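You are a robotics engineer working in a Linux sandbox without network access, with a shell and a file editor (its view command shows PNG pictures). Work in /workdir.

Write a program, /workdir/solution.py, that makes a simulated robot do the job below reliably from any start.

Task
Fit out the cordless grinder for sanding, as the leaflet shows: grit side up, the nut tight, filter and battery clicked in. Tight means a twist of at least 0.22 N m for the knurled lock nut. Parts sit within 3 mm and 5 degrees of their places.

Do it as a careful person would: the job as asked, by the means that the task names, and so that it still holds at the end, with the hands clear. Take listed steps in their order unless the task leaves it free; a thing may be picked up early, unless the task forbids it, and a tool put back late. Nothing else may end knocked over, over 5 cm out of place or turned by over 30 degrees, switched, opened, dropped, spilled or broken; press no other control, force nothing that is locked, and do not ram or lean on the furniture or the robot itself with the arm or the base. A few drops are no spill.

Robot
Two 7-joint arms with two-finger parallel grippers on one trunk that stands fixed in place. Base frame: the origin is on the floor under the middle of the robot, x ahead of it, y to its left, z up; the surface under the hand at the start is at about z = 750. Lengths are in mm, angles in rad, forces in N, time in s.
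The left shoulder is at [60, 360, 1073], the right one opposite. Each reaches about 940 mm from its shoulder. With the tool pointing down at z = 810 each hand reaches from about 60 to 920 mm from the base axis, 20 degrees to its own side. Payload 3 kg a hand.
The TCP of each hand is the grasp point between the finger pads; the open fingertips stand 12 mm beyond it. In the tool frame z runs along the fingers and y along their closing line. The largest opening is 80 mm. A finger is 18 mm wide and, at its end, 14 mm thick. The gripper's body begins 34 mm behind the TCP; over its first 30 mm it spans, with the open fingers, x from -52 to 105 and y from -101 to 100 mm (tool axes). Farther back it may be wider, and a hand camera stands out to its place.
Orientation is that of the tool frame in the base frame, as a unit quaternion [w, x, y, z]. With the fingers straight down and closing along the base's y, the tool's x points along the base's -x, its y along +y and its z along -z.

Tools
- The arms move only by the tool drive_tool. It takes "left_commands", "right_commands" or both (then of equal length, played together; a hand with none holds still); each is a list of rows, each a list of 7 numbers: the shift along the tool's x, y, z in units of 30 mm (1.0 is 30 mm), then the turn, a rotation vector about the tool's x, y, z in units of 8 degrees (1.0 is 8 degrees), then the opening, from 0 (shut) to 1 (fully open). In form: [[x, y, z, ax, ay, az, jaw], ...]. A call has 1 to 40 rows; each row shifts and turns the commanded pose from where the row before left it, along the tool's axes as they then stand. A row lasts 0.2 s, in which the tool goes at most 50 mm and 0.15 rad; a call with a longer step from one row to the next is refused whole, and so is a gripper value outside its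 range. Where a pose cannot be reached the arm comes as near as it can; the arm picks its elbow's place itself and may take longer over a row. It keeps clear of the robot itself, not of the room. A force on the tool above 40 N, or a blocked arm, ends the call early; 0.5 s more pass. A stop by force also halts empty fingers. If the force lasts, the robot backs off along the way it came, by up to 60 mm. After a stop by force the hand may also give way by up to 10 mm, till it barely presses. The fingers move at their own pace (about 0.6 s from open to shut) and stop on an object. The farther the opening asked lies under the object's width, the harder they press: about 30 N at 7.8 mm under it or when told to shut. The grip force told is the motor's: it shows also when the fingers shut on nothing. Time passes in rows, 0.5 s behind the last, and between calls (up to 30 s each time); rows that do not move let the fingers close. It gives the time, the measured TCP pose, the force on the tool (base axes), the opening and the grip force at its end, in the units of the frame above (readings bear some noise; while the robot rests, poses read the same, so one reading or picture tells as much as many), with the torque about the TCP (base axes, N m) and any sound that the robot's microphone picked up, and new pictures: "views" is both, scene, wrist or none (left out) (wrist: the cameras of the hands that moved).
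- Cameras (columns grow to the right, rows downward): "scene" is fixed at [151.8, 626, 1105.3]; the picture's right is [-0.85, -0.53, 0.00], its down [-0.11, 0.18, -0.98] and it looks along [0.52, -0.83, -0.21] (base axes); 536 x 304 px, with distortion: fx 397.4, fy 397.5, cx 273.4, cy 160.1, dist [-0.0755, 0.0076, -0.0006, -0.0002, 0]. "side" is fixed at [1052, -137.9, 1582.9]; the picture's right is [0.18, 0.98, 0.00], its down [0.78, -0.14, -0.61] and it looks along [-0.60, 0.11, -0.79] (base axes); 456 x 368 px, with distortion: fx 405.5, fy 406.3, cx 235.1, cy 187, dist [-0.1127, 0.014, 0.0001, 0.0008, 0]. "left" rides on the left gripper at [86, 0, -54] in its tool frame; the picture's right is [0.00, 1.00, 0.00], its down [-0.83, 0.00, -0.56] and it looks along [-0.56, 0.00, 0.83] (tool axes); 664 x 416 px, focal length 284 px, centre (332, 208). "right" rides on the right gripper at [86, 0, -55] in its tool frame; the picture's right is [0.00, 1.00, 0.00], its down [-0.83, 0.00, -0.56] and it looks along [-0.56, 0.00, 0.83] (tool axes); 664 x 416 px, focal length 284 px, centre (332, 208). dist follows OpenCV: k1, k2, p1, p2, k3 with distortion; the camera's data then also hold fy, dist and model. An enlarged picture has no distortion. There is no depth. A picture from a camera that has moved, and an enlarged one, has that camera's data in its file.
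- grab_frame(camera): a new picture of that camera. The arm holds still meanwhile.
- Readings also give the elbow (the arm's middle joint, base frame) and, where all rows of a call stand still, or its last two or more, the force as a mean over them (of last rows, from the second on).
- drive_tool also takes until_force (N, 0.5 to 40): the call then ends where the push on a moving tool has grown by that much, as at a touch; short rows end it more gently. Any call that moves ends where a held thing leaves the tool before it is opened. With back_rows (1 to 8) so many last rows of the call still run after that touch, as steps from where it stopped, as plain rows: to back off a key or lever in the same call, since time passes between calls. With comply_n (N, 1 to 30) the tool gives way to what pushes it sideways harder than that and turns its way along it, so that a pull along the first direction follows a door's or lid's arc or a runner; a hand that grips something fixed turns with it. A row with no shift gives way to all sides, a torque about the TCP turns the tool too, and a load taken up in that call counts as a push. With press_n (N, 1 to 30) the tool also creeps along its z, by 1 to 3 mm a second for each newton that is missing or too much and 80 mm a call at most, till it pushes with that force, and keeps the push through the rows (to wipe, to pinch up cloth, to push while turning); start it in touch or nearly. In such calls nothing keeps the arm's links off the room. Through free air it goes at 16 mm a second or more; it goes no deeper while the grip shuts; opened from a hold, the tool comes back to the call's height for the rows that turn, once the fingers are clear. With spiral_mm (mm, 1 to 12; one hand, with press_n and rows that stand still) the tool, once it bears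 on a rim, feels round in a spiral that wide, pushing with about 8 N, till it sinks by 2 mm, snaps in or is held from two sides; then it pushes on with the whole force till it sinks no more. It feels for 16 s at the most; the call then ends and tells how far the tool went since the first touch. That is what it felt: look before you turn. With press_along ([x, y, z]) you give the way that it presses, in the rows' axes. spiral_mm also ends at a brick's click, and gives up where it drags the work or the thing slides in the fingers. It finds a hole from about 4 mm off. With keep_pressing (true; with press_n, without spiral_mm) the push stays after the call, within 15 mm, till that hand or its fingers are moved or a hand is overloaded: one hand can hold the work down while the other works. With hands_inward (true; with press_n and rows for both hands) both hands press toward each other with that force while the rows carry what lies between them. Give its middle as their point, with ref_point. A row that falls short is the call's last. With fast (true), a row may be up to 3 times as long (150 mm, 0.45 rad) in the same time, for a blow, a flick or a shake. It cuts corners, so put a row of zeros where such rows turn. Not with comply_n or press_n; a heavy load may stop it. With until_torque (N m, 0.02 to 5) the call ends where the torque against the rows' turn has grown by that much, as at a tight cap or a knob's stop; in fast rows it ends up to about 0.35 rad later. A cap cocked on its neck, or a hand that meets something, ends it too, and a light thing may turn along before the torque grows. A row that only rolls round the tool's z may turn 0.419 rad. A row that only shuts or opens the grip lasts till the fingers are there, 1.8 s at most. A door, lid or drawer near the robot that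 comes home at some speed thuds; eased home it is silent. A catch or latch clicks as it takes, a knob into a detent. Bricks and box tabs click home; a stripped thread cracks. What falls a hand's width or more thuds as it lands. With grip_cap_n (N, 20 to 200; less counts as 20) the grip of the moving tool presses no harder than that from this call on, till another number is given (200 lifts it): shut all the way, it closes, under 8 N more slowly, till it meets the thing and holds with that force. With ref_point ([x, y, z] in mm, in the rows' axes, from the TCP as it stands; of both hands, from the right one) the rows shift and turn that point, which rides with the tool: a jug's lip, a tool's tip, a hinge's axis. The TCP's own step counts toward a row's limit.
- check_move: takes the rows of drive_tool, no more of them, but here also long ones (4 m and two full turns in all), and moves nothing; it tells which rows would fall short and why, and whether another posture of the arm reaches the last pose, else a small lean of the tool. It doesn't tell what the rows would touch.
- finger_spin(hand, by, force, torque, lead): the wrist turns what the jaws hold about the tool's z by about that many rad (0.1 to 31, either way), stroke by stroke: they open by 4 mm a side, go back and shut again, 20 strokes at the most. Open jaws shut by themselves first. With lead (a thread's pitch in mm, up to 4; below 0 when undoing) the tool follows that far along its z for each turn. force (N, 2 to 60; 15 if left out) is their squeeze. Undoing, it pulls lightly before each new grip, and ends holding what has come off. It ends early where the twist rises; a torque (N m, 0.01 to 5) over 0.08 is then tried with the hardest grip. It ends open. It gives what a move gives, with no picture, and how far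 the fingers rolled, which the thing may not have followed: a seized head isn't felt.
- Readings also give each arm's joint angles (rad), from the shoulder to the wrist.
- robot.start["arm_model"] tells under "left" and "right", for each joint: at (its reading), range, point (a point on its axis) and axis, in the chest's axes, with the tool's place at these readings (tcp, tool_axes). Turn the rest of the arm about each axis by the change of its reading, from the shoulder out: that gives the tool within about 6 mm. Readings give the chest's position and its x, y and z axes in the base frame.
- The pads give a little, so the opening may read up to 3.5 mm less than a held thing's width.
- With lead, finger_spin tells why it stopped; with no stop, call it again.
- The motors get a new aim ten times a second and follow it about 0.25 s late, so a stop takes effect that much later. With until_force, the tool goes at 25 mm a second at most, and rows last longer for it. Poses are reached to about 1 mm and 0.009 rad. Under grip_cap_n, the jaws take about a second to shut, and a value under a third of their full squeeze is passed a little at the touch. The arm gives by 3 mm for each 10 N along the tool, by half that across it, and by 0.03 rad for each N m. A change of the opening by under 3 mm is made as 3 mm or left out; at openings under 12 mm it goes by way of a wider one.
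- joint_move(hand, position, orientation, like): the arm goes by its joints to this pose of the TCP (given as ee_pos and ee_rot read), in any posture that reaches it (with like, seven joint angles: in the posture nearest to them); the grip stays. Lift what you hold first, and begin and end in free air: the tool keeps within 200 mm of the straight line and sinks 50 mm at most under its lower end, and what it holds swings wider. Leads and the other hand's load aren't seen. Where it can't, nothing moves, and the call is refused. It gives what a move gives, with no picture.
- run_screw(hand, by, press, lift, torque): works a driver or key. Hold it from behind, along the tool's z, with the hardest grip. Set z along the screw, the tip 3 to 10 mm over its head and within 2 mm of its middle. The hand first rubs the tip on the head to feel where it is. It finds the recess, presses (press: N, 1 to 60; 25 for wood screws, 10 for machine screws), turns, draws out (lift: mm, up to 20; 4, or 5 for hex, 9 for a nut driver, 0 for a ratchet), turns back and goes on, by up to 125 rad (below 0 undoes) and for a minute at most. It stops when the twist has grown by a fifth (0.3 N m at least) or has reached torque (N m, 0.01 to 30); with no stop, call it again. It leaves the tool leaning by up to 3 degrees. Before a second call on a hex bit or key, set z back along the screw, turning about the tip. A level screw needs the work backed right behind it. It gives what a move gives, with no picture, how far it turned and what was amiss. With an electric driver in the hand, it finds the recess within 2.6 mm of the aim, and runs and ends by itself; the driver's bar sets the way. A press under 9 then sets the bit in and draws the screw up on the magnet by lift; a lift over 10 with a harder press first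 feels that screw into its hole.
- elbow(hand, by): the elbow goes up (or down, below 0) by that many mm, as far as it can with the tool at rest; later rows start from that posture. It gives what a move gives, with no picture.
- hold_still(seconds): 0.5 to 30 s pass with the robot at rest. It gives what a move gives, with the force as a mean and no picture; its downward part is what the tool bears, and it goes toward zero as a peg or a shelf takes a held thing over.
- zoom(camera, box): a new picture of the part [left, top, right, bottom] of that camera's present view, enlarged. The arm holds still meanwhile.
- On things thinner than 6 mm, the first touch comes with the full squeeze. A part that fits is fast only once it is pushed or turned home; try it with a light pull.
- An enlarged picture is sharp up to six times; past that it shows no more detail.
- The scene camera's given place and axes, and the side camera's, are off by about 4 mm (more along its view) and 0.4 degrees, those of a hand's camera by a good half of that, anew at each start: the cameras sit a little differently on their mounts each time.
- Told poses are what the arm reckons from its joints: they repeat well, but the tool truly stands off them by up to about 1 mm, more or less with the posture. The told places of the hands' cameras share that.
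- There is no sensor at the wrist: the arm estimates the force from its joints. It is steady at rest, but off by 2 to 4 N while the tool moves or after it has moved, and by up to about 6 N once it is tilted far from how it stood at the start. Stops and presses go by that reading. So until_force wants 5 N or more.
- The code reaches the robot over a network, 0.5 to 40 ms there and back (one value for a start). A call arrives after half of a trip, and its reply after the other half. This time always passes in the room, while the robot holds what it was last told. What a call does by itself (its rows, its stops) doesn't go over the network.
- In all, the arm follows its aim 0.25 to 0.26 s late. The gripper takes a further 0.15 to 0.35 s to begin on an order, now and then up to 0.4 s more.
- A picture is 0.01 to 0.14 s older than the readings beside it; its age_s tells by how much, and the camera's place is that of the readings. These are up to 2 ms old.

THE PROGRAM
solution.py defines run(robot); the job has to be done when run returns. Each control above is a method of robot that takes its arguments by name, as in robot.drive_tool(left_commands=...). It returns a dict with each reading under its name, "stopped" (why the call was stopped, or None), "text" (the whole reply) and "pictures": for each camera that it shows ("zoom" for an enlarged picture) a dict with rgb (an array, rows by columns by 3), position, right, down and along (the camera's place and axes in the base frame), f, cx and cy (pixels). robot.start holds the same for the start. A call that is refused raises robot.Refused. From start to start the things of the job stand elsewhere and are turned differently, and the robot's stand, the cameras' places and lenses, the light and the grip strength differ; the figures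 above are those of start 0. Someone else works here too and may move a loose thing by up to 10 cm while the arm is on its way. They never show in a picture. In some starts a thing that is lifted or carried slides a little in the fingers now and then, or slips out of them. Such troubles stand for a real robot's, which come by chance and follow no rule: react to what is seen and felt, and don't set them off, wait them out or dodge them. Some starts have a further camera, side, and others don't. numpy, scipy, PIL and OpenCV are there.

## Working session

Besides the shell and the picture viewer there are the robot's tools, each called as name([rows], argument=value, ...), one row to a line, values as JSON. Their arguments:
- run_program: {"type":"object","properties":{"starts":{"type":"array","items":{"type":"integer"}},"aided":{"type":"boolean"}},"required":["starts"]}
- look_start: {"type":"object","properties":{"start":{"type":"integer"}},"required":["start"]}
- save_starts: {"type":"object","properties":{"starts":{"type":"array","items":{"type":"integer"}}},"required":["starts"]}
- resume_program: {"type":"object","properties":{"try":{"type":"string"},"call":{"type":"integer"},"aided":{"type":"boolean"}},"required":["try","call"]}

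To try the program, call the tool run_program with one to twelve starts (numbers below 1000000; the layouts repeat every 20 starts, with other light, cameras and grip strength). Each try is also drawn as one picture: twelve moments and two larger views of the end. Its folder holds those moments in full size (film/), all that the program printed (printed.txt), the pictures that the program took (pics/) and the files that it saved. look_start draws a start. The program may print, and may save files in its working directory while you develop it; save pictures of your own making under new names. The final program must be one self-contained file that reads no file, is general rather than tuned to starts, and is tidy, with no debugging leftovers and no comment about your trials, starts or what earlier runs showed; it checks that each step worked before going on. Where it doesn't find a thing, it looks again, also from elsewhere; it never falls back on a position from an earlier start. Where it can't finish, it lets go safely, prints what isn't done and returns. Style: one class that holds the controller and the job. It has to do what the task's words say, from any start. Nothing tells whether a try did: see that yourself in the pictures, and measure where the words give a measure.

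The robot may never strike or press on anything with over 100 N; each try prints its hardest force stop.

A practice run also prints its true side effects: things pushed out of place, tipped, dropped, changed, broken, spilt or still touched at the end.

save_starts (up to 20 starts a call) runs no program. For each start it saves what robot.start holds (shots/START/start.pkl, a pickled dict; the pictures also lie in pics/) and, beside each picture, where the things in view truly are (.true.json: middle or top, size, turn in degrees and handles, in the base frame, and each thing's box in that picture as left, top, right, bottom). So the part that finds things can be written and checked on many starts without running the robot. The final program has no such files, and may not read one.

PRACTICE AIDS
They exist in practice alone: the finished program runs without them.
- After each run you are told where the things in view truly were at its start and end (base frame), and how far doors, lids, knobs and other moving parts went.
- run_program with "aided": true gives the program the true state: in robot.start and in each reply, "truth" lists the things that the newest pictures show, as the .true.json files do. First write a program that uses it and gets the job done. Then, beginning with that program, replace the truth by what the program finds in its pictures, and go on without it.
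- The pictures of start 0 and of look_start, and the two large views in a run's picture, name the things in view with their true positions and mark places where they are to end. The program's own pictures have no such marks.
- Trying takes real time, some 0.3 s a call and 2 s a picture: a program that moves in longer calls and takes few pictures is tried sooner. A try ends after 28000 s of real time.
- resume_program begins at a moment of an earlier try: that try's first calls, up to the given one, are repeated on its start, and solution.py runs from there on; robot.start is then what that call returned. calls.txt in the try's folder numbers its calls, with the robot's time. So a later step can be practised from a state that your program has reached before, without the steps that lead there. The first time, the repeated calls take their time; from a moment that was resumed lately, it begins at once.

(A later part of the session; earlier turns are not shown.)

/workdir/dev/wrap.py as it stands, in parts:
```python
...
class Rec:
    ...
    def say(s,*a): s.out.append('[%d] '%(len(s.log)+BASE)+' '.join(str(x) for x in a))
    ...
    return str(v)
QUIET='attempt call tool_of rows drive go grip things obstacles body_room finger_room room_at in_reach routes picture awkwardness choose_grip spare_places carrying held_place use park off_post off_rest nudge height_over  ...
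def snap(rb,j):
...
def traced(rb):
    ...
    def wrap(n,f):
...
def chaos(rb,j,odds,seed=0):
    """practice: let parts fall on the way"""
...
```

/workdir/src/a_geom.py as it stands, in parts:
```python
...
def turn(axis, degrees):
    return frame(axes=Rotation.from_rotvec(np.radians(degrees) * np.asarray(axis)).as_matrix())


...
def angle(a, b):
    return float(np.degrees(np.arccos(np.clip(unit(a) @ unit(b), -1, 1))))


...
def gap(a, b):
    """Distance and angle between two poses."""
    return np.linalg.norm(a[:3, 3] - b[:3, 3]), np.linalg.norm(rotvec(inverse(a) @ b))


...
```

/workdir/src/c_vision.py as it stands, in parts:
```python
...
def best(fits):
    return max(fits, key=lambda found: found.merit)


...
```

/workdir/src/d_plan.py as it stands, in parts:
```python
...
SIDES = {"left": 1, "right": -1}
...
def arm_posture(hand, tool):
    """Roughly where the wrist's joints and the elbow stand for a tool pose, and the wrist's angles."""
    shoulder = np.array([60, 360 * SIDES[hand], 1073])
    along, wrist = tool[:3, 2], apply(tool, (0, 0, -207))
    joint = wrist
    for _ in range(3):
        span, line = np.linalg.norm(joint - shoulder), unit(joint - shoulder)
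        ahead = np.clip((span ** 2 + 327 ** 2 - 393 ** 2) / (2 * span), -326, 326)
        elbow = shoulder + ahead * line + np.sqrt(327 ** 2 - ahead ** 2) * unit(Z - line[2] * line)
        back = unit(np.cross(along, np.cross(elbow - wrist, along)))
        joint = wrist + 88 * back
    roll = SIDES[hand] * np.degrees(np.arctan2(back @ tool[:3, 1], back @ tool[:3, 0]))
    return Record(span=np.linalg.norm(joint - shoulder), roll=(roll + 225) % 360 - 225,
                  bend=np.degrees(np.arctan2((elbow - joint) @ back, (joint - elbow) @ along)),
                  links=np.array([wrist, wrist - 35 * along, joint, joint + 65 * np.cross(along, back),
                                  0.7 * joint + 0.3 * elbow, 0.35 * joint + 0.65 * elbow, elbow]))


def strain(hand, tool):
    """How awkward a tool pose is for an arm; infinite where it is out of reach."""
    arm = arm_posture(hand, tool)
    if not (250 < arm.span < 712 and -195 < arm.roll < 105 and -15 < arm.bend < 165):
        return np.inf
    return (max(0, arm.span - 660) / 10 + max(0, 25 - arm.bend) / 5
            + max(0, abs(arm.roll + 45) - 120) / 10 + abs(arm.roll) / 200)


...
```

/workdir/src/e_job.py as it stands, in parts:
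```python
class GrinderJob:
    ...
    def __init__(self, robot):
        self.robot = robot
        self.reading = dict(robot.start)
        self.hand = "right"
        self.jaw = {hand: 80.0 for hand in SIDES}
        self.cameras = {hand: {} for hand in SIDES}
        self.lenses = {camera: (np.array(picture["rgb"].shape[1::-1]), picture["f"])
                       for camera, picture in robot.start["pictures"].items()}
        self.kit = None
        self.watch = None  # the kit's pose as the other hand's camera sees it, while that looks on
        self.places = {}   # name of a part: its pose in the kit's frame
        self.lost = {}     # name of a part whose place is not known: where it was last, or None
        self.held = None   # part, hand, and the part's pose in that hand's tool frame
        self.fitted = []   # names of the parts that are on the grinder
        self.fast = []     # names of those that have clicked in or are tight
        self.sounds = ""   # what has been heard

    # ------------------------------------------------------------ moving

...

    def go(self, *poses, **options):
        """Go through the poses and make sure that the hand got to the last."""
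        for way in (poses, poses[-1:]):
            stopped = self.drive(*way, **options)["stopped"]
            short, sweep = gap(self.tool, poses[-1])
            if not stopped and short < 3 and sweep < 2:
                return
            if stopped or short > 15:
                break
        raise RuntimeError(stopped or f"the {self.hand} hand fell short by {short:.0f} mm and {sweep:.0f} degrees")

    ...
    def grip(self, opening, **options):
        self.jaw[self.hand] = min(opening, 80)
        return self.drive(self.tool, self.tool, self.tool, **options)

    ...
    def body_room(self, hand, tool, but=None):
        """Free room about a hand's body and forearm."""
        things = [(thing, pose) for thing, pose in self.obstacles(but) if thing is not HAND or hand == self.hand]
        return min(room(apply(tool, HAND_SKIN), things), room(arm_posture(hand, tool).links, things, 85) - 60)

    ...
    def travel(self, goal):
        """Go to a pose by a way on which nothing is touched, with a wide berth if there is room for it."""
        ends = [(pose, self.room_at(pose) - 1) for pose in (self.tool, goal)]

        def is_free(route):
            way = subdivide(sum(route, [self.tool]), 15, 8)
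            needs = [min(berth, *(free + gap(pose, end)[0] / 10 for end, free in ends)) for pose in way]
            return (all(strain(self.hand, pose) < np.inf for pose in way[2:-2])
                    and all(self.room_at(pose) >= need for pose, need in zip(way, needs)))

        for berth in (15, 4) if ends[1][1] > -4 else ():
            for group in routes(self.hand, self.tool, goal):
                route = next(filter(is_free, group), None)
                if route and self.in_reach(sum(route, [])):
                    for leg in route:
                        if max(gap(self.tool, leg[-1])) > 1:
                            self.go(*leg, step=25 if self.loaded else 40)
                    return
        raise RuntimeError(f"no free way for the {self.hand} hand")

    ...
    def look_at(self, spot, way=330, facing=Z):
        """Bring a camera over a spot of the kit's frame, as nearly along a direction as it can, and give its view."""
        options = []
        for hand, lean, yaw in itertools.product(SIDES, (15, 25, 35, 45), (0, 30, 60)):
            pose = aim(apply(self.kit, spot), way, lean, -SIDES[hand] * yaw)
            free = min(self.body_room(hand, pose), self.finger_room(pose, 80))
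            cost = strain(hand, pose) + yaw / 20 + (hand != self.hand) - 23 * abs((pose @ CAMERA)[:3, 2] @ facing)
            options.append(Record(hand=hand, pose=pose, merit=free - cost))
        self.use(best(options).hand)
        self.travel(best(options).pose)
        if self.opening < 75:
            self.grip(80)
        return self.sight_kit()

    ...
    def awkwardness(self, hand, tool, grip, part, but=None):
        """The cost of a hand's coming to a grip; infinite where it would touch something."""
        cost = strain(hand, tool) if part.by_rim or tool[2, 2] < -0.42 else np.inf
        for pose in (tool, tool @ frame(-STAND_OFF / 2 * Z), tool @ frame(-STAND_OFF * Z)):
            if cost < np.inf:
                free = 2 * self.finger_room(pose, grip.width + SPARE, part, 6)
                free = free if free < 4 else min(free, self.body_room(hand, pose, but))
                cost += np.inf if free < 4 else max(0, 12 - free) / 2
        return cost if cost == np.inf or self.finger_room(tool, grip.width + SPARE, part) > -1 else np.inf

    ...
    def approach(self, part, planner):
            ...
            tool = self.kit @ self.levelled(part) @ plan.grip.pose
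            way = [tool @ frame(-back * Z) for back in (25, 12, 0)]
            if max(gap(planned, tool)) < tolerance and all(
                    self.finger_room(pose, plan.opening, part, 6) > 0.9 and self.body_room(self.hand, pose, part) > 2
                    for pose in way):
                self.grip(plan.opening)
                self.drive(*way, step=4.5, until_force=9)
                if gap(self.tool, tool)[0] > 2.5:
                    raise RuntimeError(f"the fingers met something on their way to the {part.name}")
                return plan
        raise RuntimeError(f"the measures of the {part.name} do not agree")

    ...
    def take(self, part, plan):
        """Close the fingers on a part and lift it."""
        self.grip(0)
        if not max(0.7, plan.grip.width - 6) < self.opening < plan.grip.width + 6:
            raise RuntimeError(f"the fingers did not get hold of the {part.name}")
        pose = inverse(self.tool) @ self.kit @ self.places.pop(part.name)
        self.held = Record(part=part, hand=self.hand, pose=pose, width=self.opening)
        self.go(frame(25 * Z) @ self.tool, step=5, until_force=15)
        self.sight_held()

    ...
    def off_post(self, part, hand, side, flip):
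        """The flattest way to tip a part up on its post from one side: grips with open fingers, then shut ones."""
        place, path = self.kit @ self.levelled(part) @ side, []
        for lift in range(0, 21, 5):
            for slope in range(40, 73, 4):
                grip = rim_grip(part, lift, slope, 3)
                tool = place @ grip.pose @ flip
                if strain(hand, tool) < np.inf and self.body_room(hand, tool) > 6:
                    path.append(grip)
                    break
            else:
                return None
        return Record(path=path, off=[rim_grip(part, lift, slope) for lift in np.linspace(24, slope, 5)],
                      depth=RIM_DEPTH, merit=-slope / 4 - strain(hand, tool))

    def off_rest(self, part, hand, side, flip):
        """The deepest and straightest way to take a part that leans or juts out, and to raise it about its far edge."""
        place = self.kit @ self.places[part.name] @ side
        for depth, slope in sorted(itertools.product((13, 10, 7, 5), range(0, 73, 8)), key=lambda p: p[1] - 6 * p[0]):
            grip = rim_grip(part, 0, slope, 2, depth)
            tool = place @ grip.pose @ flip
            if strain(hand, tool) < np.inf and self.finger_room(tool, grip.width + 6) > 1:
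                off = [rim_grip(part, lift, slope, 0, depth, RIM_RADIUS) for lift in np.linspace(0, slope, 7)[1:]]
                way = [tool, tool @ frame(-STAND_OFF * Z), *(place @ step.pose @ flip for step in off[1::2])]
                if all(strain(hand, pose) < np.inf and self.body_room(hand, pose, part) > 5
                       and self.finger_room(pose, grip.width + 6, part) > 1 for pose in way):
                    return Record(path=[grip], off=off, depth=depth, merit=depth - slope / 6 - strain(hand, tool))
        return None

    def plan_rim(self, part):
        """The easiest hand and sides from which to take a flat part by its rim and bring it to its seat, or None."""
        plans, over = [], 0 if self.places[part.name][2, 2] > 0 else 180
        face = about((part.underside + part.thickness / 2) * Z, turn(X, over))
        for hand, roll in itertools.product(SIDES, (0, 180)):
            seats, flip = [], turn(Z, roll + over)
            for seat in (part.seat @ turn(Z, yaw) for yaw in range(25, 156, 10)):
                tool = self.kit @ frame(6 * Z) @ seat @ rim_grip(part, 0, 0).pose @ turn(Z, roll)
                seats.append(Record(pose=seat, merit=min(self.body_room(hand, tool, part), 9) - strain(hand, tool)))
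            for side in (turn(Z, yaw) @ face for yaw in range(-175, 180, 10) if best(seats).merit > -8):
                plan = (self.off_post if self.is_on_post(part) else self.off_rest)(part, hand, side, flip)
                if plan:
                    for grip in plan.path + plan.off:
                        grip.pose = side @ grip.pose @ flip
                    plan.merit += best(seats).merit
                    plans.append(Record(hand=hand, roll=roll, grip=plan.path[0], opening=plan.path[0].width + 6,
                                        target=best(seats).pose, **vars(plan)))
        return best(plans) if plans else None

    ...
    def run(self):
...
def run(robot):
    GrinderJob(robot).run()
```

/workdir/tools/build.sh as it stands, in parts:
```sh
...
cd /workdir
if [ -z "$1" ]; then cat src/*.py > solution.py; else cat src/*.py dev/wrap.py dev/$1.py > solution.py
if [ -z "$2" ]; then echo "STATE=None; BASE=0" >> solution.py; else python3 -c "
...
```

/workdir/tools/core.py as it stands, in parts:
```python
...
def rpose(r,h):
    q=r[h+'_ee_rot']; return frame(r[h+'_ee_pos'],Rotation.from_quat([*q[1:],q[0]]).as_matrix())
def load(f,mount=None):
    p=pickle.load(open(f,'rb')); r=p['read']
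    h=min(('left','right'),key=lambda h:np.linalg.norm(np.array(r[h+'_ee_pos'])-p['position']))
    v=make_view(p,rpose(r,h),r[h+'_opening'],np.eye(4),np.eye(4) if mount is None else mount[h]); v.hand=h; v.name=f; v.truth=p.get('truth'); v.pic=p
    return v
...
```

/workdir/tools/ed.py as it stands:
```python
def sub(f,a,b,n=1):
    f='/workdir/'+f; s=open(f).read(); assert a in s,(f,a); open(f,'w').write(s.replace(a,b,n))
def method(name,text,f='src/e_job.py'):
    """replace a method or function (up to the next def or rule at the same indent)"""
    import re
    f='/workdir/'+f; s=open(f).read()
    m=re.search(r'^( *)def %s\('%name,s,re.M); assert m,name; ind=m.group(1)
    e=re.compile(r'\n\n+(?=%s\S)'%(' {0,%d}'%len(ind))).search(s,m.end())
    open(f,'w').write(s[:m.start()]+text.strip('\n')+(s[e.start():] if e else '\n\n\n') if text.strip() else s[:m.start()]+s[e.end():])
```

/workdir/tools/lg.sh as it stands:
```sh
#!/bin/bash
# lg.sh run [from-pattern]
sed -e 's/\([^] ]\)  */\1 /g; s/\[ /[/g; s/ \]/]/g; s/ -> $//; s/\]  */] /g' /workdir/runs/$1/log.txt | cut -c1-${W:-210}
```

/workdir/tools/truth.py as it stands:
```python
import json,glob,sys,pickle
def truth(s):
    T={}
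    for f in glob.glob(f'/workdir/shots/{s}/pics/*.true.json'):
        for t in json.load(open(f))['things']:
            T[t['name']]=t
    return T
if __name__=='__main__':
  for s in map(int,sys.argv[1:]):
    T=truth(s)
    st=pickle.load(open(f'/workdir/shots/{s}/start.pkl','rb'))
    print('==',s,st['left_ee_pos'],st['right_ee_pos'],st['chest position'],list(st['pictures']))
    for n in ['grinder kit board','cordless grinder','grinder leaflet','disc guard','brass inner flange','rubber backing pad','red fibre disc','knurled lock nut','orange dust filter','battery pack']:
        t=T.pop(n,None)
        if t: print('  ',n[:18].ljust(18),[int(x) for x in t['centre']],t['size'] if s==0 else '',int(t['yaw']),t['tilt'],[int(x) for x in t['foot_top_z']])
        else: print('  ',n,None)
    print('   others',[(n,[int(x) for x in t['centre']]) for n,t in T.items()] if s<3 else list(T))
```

```bash
cd /workdir && W=260 tools/lg.sh 037_start10 | awk -F'[][]' '$2>=118 && $2<=160' | grep "travel\|CHECK\|\* " | head -40; grep -c CHECK runs/037_start10/log.txt; python3 - <<'E'
import pickle
st,log=pickle.load(open('/workdir/runs/037_start10/rec.pkl','rb'))
for c in (121,123,124,125,126):
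    n,k,r=log[c-85]; print(c,n,r.get('right_ee_pos'),r.get('right_joint angles'),r.get('right_elbow'),r['text'][:200] if c==124 else '')
st=pickle.load(open('/workdir/shots/0/start.pkl','rb'))
m=st['arm_model']['right']; print(m.keys() if hasattr(m,'keys') else m)
for j in m['joints']: print(j)
print({k:v for k,v in m.items() if k!='joints'})
E
```

```text
[118] travel <[519.1 4.6 805.9] [-139.3 -37.3 -80.5]> -> 2 calls room 24 j [-0.1 0.7 0.7 2.3 -2.9 0.8 -0.6] (6s)
[120] * right [-136.4 136.1 38.] F [-1.9 -2.4 1.6] o 79.9 
[123] * right [-136.4 134.4 37.9] F [-0.8 -1.5 2.6] o 44.0 
[124] * right {'until_force': 9} [-132.7 135.8 37.1] F [-1.8 -1.2 0.3] o 44.0 
[124] travel <[540.1 30.3 1006.9] [-0. -161. -0.]> -> 5 calls room 25 j [-0.2 0.7 1.1 1.6 -0.4 1.4 0.9] (10s)
[125] CHECK right : row 1, 2, 3 (row 1: joint 5 at its end ; short by 67.0 mm and 0.873 rad; AP)
[126] CHECK right : row 5, 6, 7, 8, 9 (row 5: joint 5, 6 at its end ; short by 2.0 mm and 0.07 rad; AP)
[130] * right [-115.4 159.8 239.6] F [-2.3 -1.5 -1.1] o 79.9 
[136] travel <[518.4 5. 805.3] [-138.7 -37.3 -81.1]> !! the right hand fell short by 4 mm and 0 degrees
[137] CHECK right : row 3 (row 3: joint 5 at its end ; short by 23.0 mm and 0.279 rad; no clear posture reaches the last pose from here; it does with the tool turned by [0.14, -0.227, 0.0] rad about 
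[138] CHECK right : row 9 (row 9: joint 2, 5 at its end ; short by 22.0 mm and 0.017 rad; no clear posture reaches the last pose from here; it does with the tool turned by [0.14, -0.227, 0.0] rad abo
[142] travel <[539.6 30.5 1006.8] [-0. -161. -0.]> -> 6 calls room 25 j [-0.2 0.7 1.1 1.6 -0.4 1.4 0.9] (10s)
[143] CHECK right : row 1, 2, 3 (row 1: joint 5 at its end ; short by 66.0 mm and 0.873 rad; AP)
[144] CHECK right : row 5, 6, 7, 8, 9 (row 5: joint 5, 6 at its end ; short by 2.0 mm and 0.07 rad; AP)
[154] travel <[518.6 5.1 805.] [-138.6 -37.3 -81.2]> !! no free way for the right hand
[155] CHECK right : row 3 (row 3: joint 5 at its end ; short by 22.0 mm and 0.279 rad; no clear posture reaches the last pose from here; it does with the tool turned by [0.14, -0.227, 0.0] rad about 
[156] CHECK right : row 9 (row 9: joint 2, 5 at its end ; short by 22.0 mm and 0.017 rad; no clear posture reaches the last pose from here; it does with the tool turned by [0.14, -0.227, 0.0] rad abo
[157] CHECK right : row 11 (row 11: joint 2, 5 at its end ; short by 22.0 mm and 0.017 rad; no clear posture reaches the last pose from here; it does with the tool turned by [0.14, -0.227, 0.0] rad a
[158] CHECK right : row 13 (row 13: joint 5 at its end ; short by 7.0 mm and 0.0 rad; no clear posture reaches the last pose from here; it does with the tool turned by [0.14, -0.227, 0.0] rad about t
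[159] CHECK right : row 9 (row 9: joint 2, 5 at its end ; short by 22.0 mm and 0.017 rad; no clear posture reaches the last pose from here; it does with the tool turned by [0.14, -0.227, 0.0] rad abo
[160] CHECK right : row 11 (row 11: joint 5 at its end ; short by 7.0 mm and 0.0 rad; no clear posture reaches the last pose from here; it does with the tool turned by [0.14, -0.227, 0.0] rad about t
52
121 grab_frame None None None 
123 drive_tool [519.1, 5.1, 805.8] [-0.117, 0.695, 0.742, 2.269, -2.855, 0.782, -0.614] [314.1, -333.8, 1277.1] 
124 drive_tool [522.8, 6.5, 805.0] [-0.07, 0.681, 0.7, 2.251, -2.855, 0.768, -0.585] [310.9, -323.9, 1279.0] clock: 204.7
left_ee_pos: [399.4, 391.1, 1149.7]
left_ee_rot: [-0.003, 0.001, 1.0, 0.0]
left_force: [-0.9, -0.7, 0.7]
left_torque: [0.02, -0.15, 0.25]
left_opening: 18.1
left_grasp_force: 0.2
left_joi
125 check_move None None None 
126 check_move None None None 
dict_keys(['at', 'range', 'point', 'axis', 'slides', 'tcp', 'tool_axes'])Traceback (most recent call last):
  File "<stdin>", line 7, in <module>
KeyError: 'joints'
```

```bash
cd /workdir && python3 - <<'E'
exec(open('/workdir/tools/core.py').read())
st=pickle.load(open('/workdir/shots/0/start.pkl','rb'))
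for h in SIDES: print(h,np.array(st['arm_model'][h]['range']).T)
R=[]
for d in sorted(glob.glob('runs/0[23]*_start*')):
    if not os.path.exists(d+'/rec.pkl'): continue
    s,log=pickle.load(open(d+'/rec.pkl','rb'))
    for n,k,r in log:
        if n=='drive_tool' and not isinstance(r,str):
            for h in SIDES:
                if h+'_commands' in k:
                    t=rpose(r,h); a=arm_posture(h,t); w,_,jt,side,_,_,el=a.links; sho=np.array([60,360*SIDES[h],1073])
                    R.append((angle(side-jt,np.cross(el-sho,jt-el)),abs(np.degrees(r[h+'_joint angles'][4])),a.bend,np.degrees(r[h+'_joint angles'][5]),np.linalg.norm(el-r[h+'_elbow']),a.span))
R=np.array(R); print(len(R))
for lo in range(0,180,15):
    m=(R[:,0]>=lo)&(R[:,0]<lo+15)
    if m.any(): print(lo,m.sum(),'j5',np.percentile(R[m,1],(0,10,50,90,100)).round(),'bend',np.percentile(R[m,2],(0,50,100)).round(),'elbow err',np.percentile(R[m,4],(50,100)).round())
print(R[R[:,1]>150].round()[::3])
E
```

```text
left [[-2.86 -1.73 -2.86  0.1  -2.86 -0.58 -3.65]
 [ 2.86  1.73  2.86  3.04  2.86  3.12  2.08]]
right [[-2.86 -1.73 -2.86  0.1  -2.86 -0.58 -3.65]
 [ 2.86  1.73  2.86  3.04  2.86  3.12  2.08]]
5278
0 3341 j5 [ 0.  1.  6. 21. 90.] bend [  8.  62. 111.] elbow err [ 17. 310.]
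15 391 j5 [ 0.  4. 24. 46. 52.] bend [ 22.  47. 115.] elbow err [ 35. 181.]
30 190 j5 [ 1.  4. 25. 49. 58.] bend [ 27.  44. 108.] elbow err [ 74. 202.]
45 161 j5 [ 8. 33. 55. 73. 84.] bend [ 21.  33. 102.] elbow err [ 34. 139.]
60 146 j5 [ 8. 49. 68. 83. 91.] bend [24. 37. 84.] elbow err [ 41. 157.]
75 752 j5 [  0.   9.  85. 101. 109.] bend [ 24.  82. 103.] elbow err [ 56. 306.]
90 265 j5 [ 48.  89.  96. 116. 120.] bend [ 27.  89. 104.] elbow err [ 58. 354.]
105 22 j5 [ 99.  99. 114. 132. 134.] bend [15. 55. 85.] elbow err [27. 37.]
120 3 j5 [136. 136. 136. 146. 148.] bend [ 4. 19. 20.] elbow err [18. 22.]
135 2 j5 [142. 143. 146. 148. 149.] bend [5. 5. 5.] elbow err [ 64. 106.]
150 5 j5 [163. 163. 163. 164. 164.] bend [26. 26. 27.] elbow err [142. 144.]
[[162. 163.  26.  45. 143. 459.]
 [162. 163.  27.  45. 141. 456.]]
```

```bash
cd /workdir && python3 - <<'E'
exec(open('tools/ed.py').read())
J='src/e_job.py'; D='src/d_plan.py'
sub(D,'''                  links=np.array([wrist, wrist - 35 * along, joint, joint + 65 * np.cross(along, back),''',
'''                  twist=angle(np.cross(along, back), np.cross(elbow - shoulder, joint - elbow)),
                  links=np.array([wrist, wrist - 35 * along, joint, joint + 65 * np.cross(along, back),''')
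sub(D,'and -15 < arm.bend < 165):','and -15 < arm.bend < 165 and arm.twist < 140):')
sub(D,'+ max(0, 25 - arm.bend) / 5\n','+ max(0, 25 - arm.bend) / 5 + max(0, arm.twist - 105) / 3\n')
sub(J,'''        self.sounds = ""   # what has been heard
''','''        self.sounds = ""   # what has been heard
        self.mishaps = []  # (hand, tool pose) that the hand has failed to get to
''')
sub(J,'''    def go(self, *poses''','''    def mishap(self, goal, reason):
        """Note that the hand failed to get to a pose, and give the error to raise."""
        self.mishaps.append((self.hand, goal))
        return RuntimeError(reason)

    def effort(self, hand, tool):
        """The strain of a tool pose, and more where the hand has failed before."""
        return strain(hand, tool) + 15 * sum(hand == failed and all(np.less(gap(tool, goal), (100, 20)))
                                             for failed, goal in self.mishaps)

    def go(self, *poses''')
sub(J,'''        raise RuntimeError(stopped or f"the {self.hand} hand fell short by {short:.0f} mm and {sweep:.0f} degrees")''',
'''        raise self.mishap(poses[-1], stopped or f"the {self.hand} hand fell short by {short:.0f} mm")''')
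sub(J,'raise RuntimeError(f"no free way','raise self.mishap(goal, f"no free way')
sub(J,'raise RuntimeError(f"the fingers met something on their way to the {part.name}")','raise self.mishap(tool, f"the fingers did not get to the {part.name}")')
sub(J,'raise RuntimeError(f"the fingers did not get hold of the {part.name}")','raise self.mishap(self.tool, f"the fingers did not get hold of the {part.name}")',1)
sub(J,'raise RuntimeError(f"the fingers did not get hold of the {part.name}")','raise self.mishap(place @ plan.grip.pose, f"the fingers did not get hold of the {part.name}")',1)
sub(J,'cost = strain(hand, pose) + yaw / 20 + (hand != self.hand) - 23','cost = self.effort(hand, pose) + yaw / 20 + (hand != self.hand) - 23')
sub(J,'cost = strain(hand, tool) if part.by_rim','cost = self.effort(hand, tool) if part.by_rim')
sub(J,'merit=-slope / 4 - strain(hand, tool))','merit=-slope / 4 - self.effort(hand, tool))')
sub(J,'merit=depth - slope / 6 - strain(hand, tool))','merit=depth - slope / 6 - self.effort(hand, tool))')
sub(J,'''                seats.append(Record(pose=seat, merit=min(self.body_room(hand, tool, part), 9) - strain(hand, tool)))
            for side in (turn(Z, yaw) @ face for yaw in range(-175, 180, 10) if best(seats).merit > -8):''',
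'''                free = min(self.body_room(hand, tool, part), 9)
                if free - strain(hand, tool) > -8:
                    seats.append(Record(pose=seat, merit=free - self.effort(hand, tool)))
            for side in (turn(Z, yaw) @ face for yaw in range(-175, 180, 10) if seats):''')
sub('dev/wrap.py',"is_handy shows","is_handy mishap effort shows")
E
cat > dev/m_chaos.py <<'E'
def main(rb):
    j=traced(rb); rb.say('CHAOS',chaos(rb,j,ODDS,SEED)); j.run()
E
tools/build.sh m_all
```

```text
1909 solution.py
```

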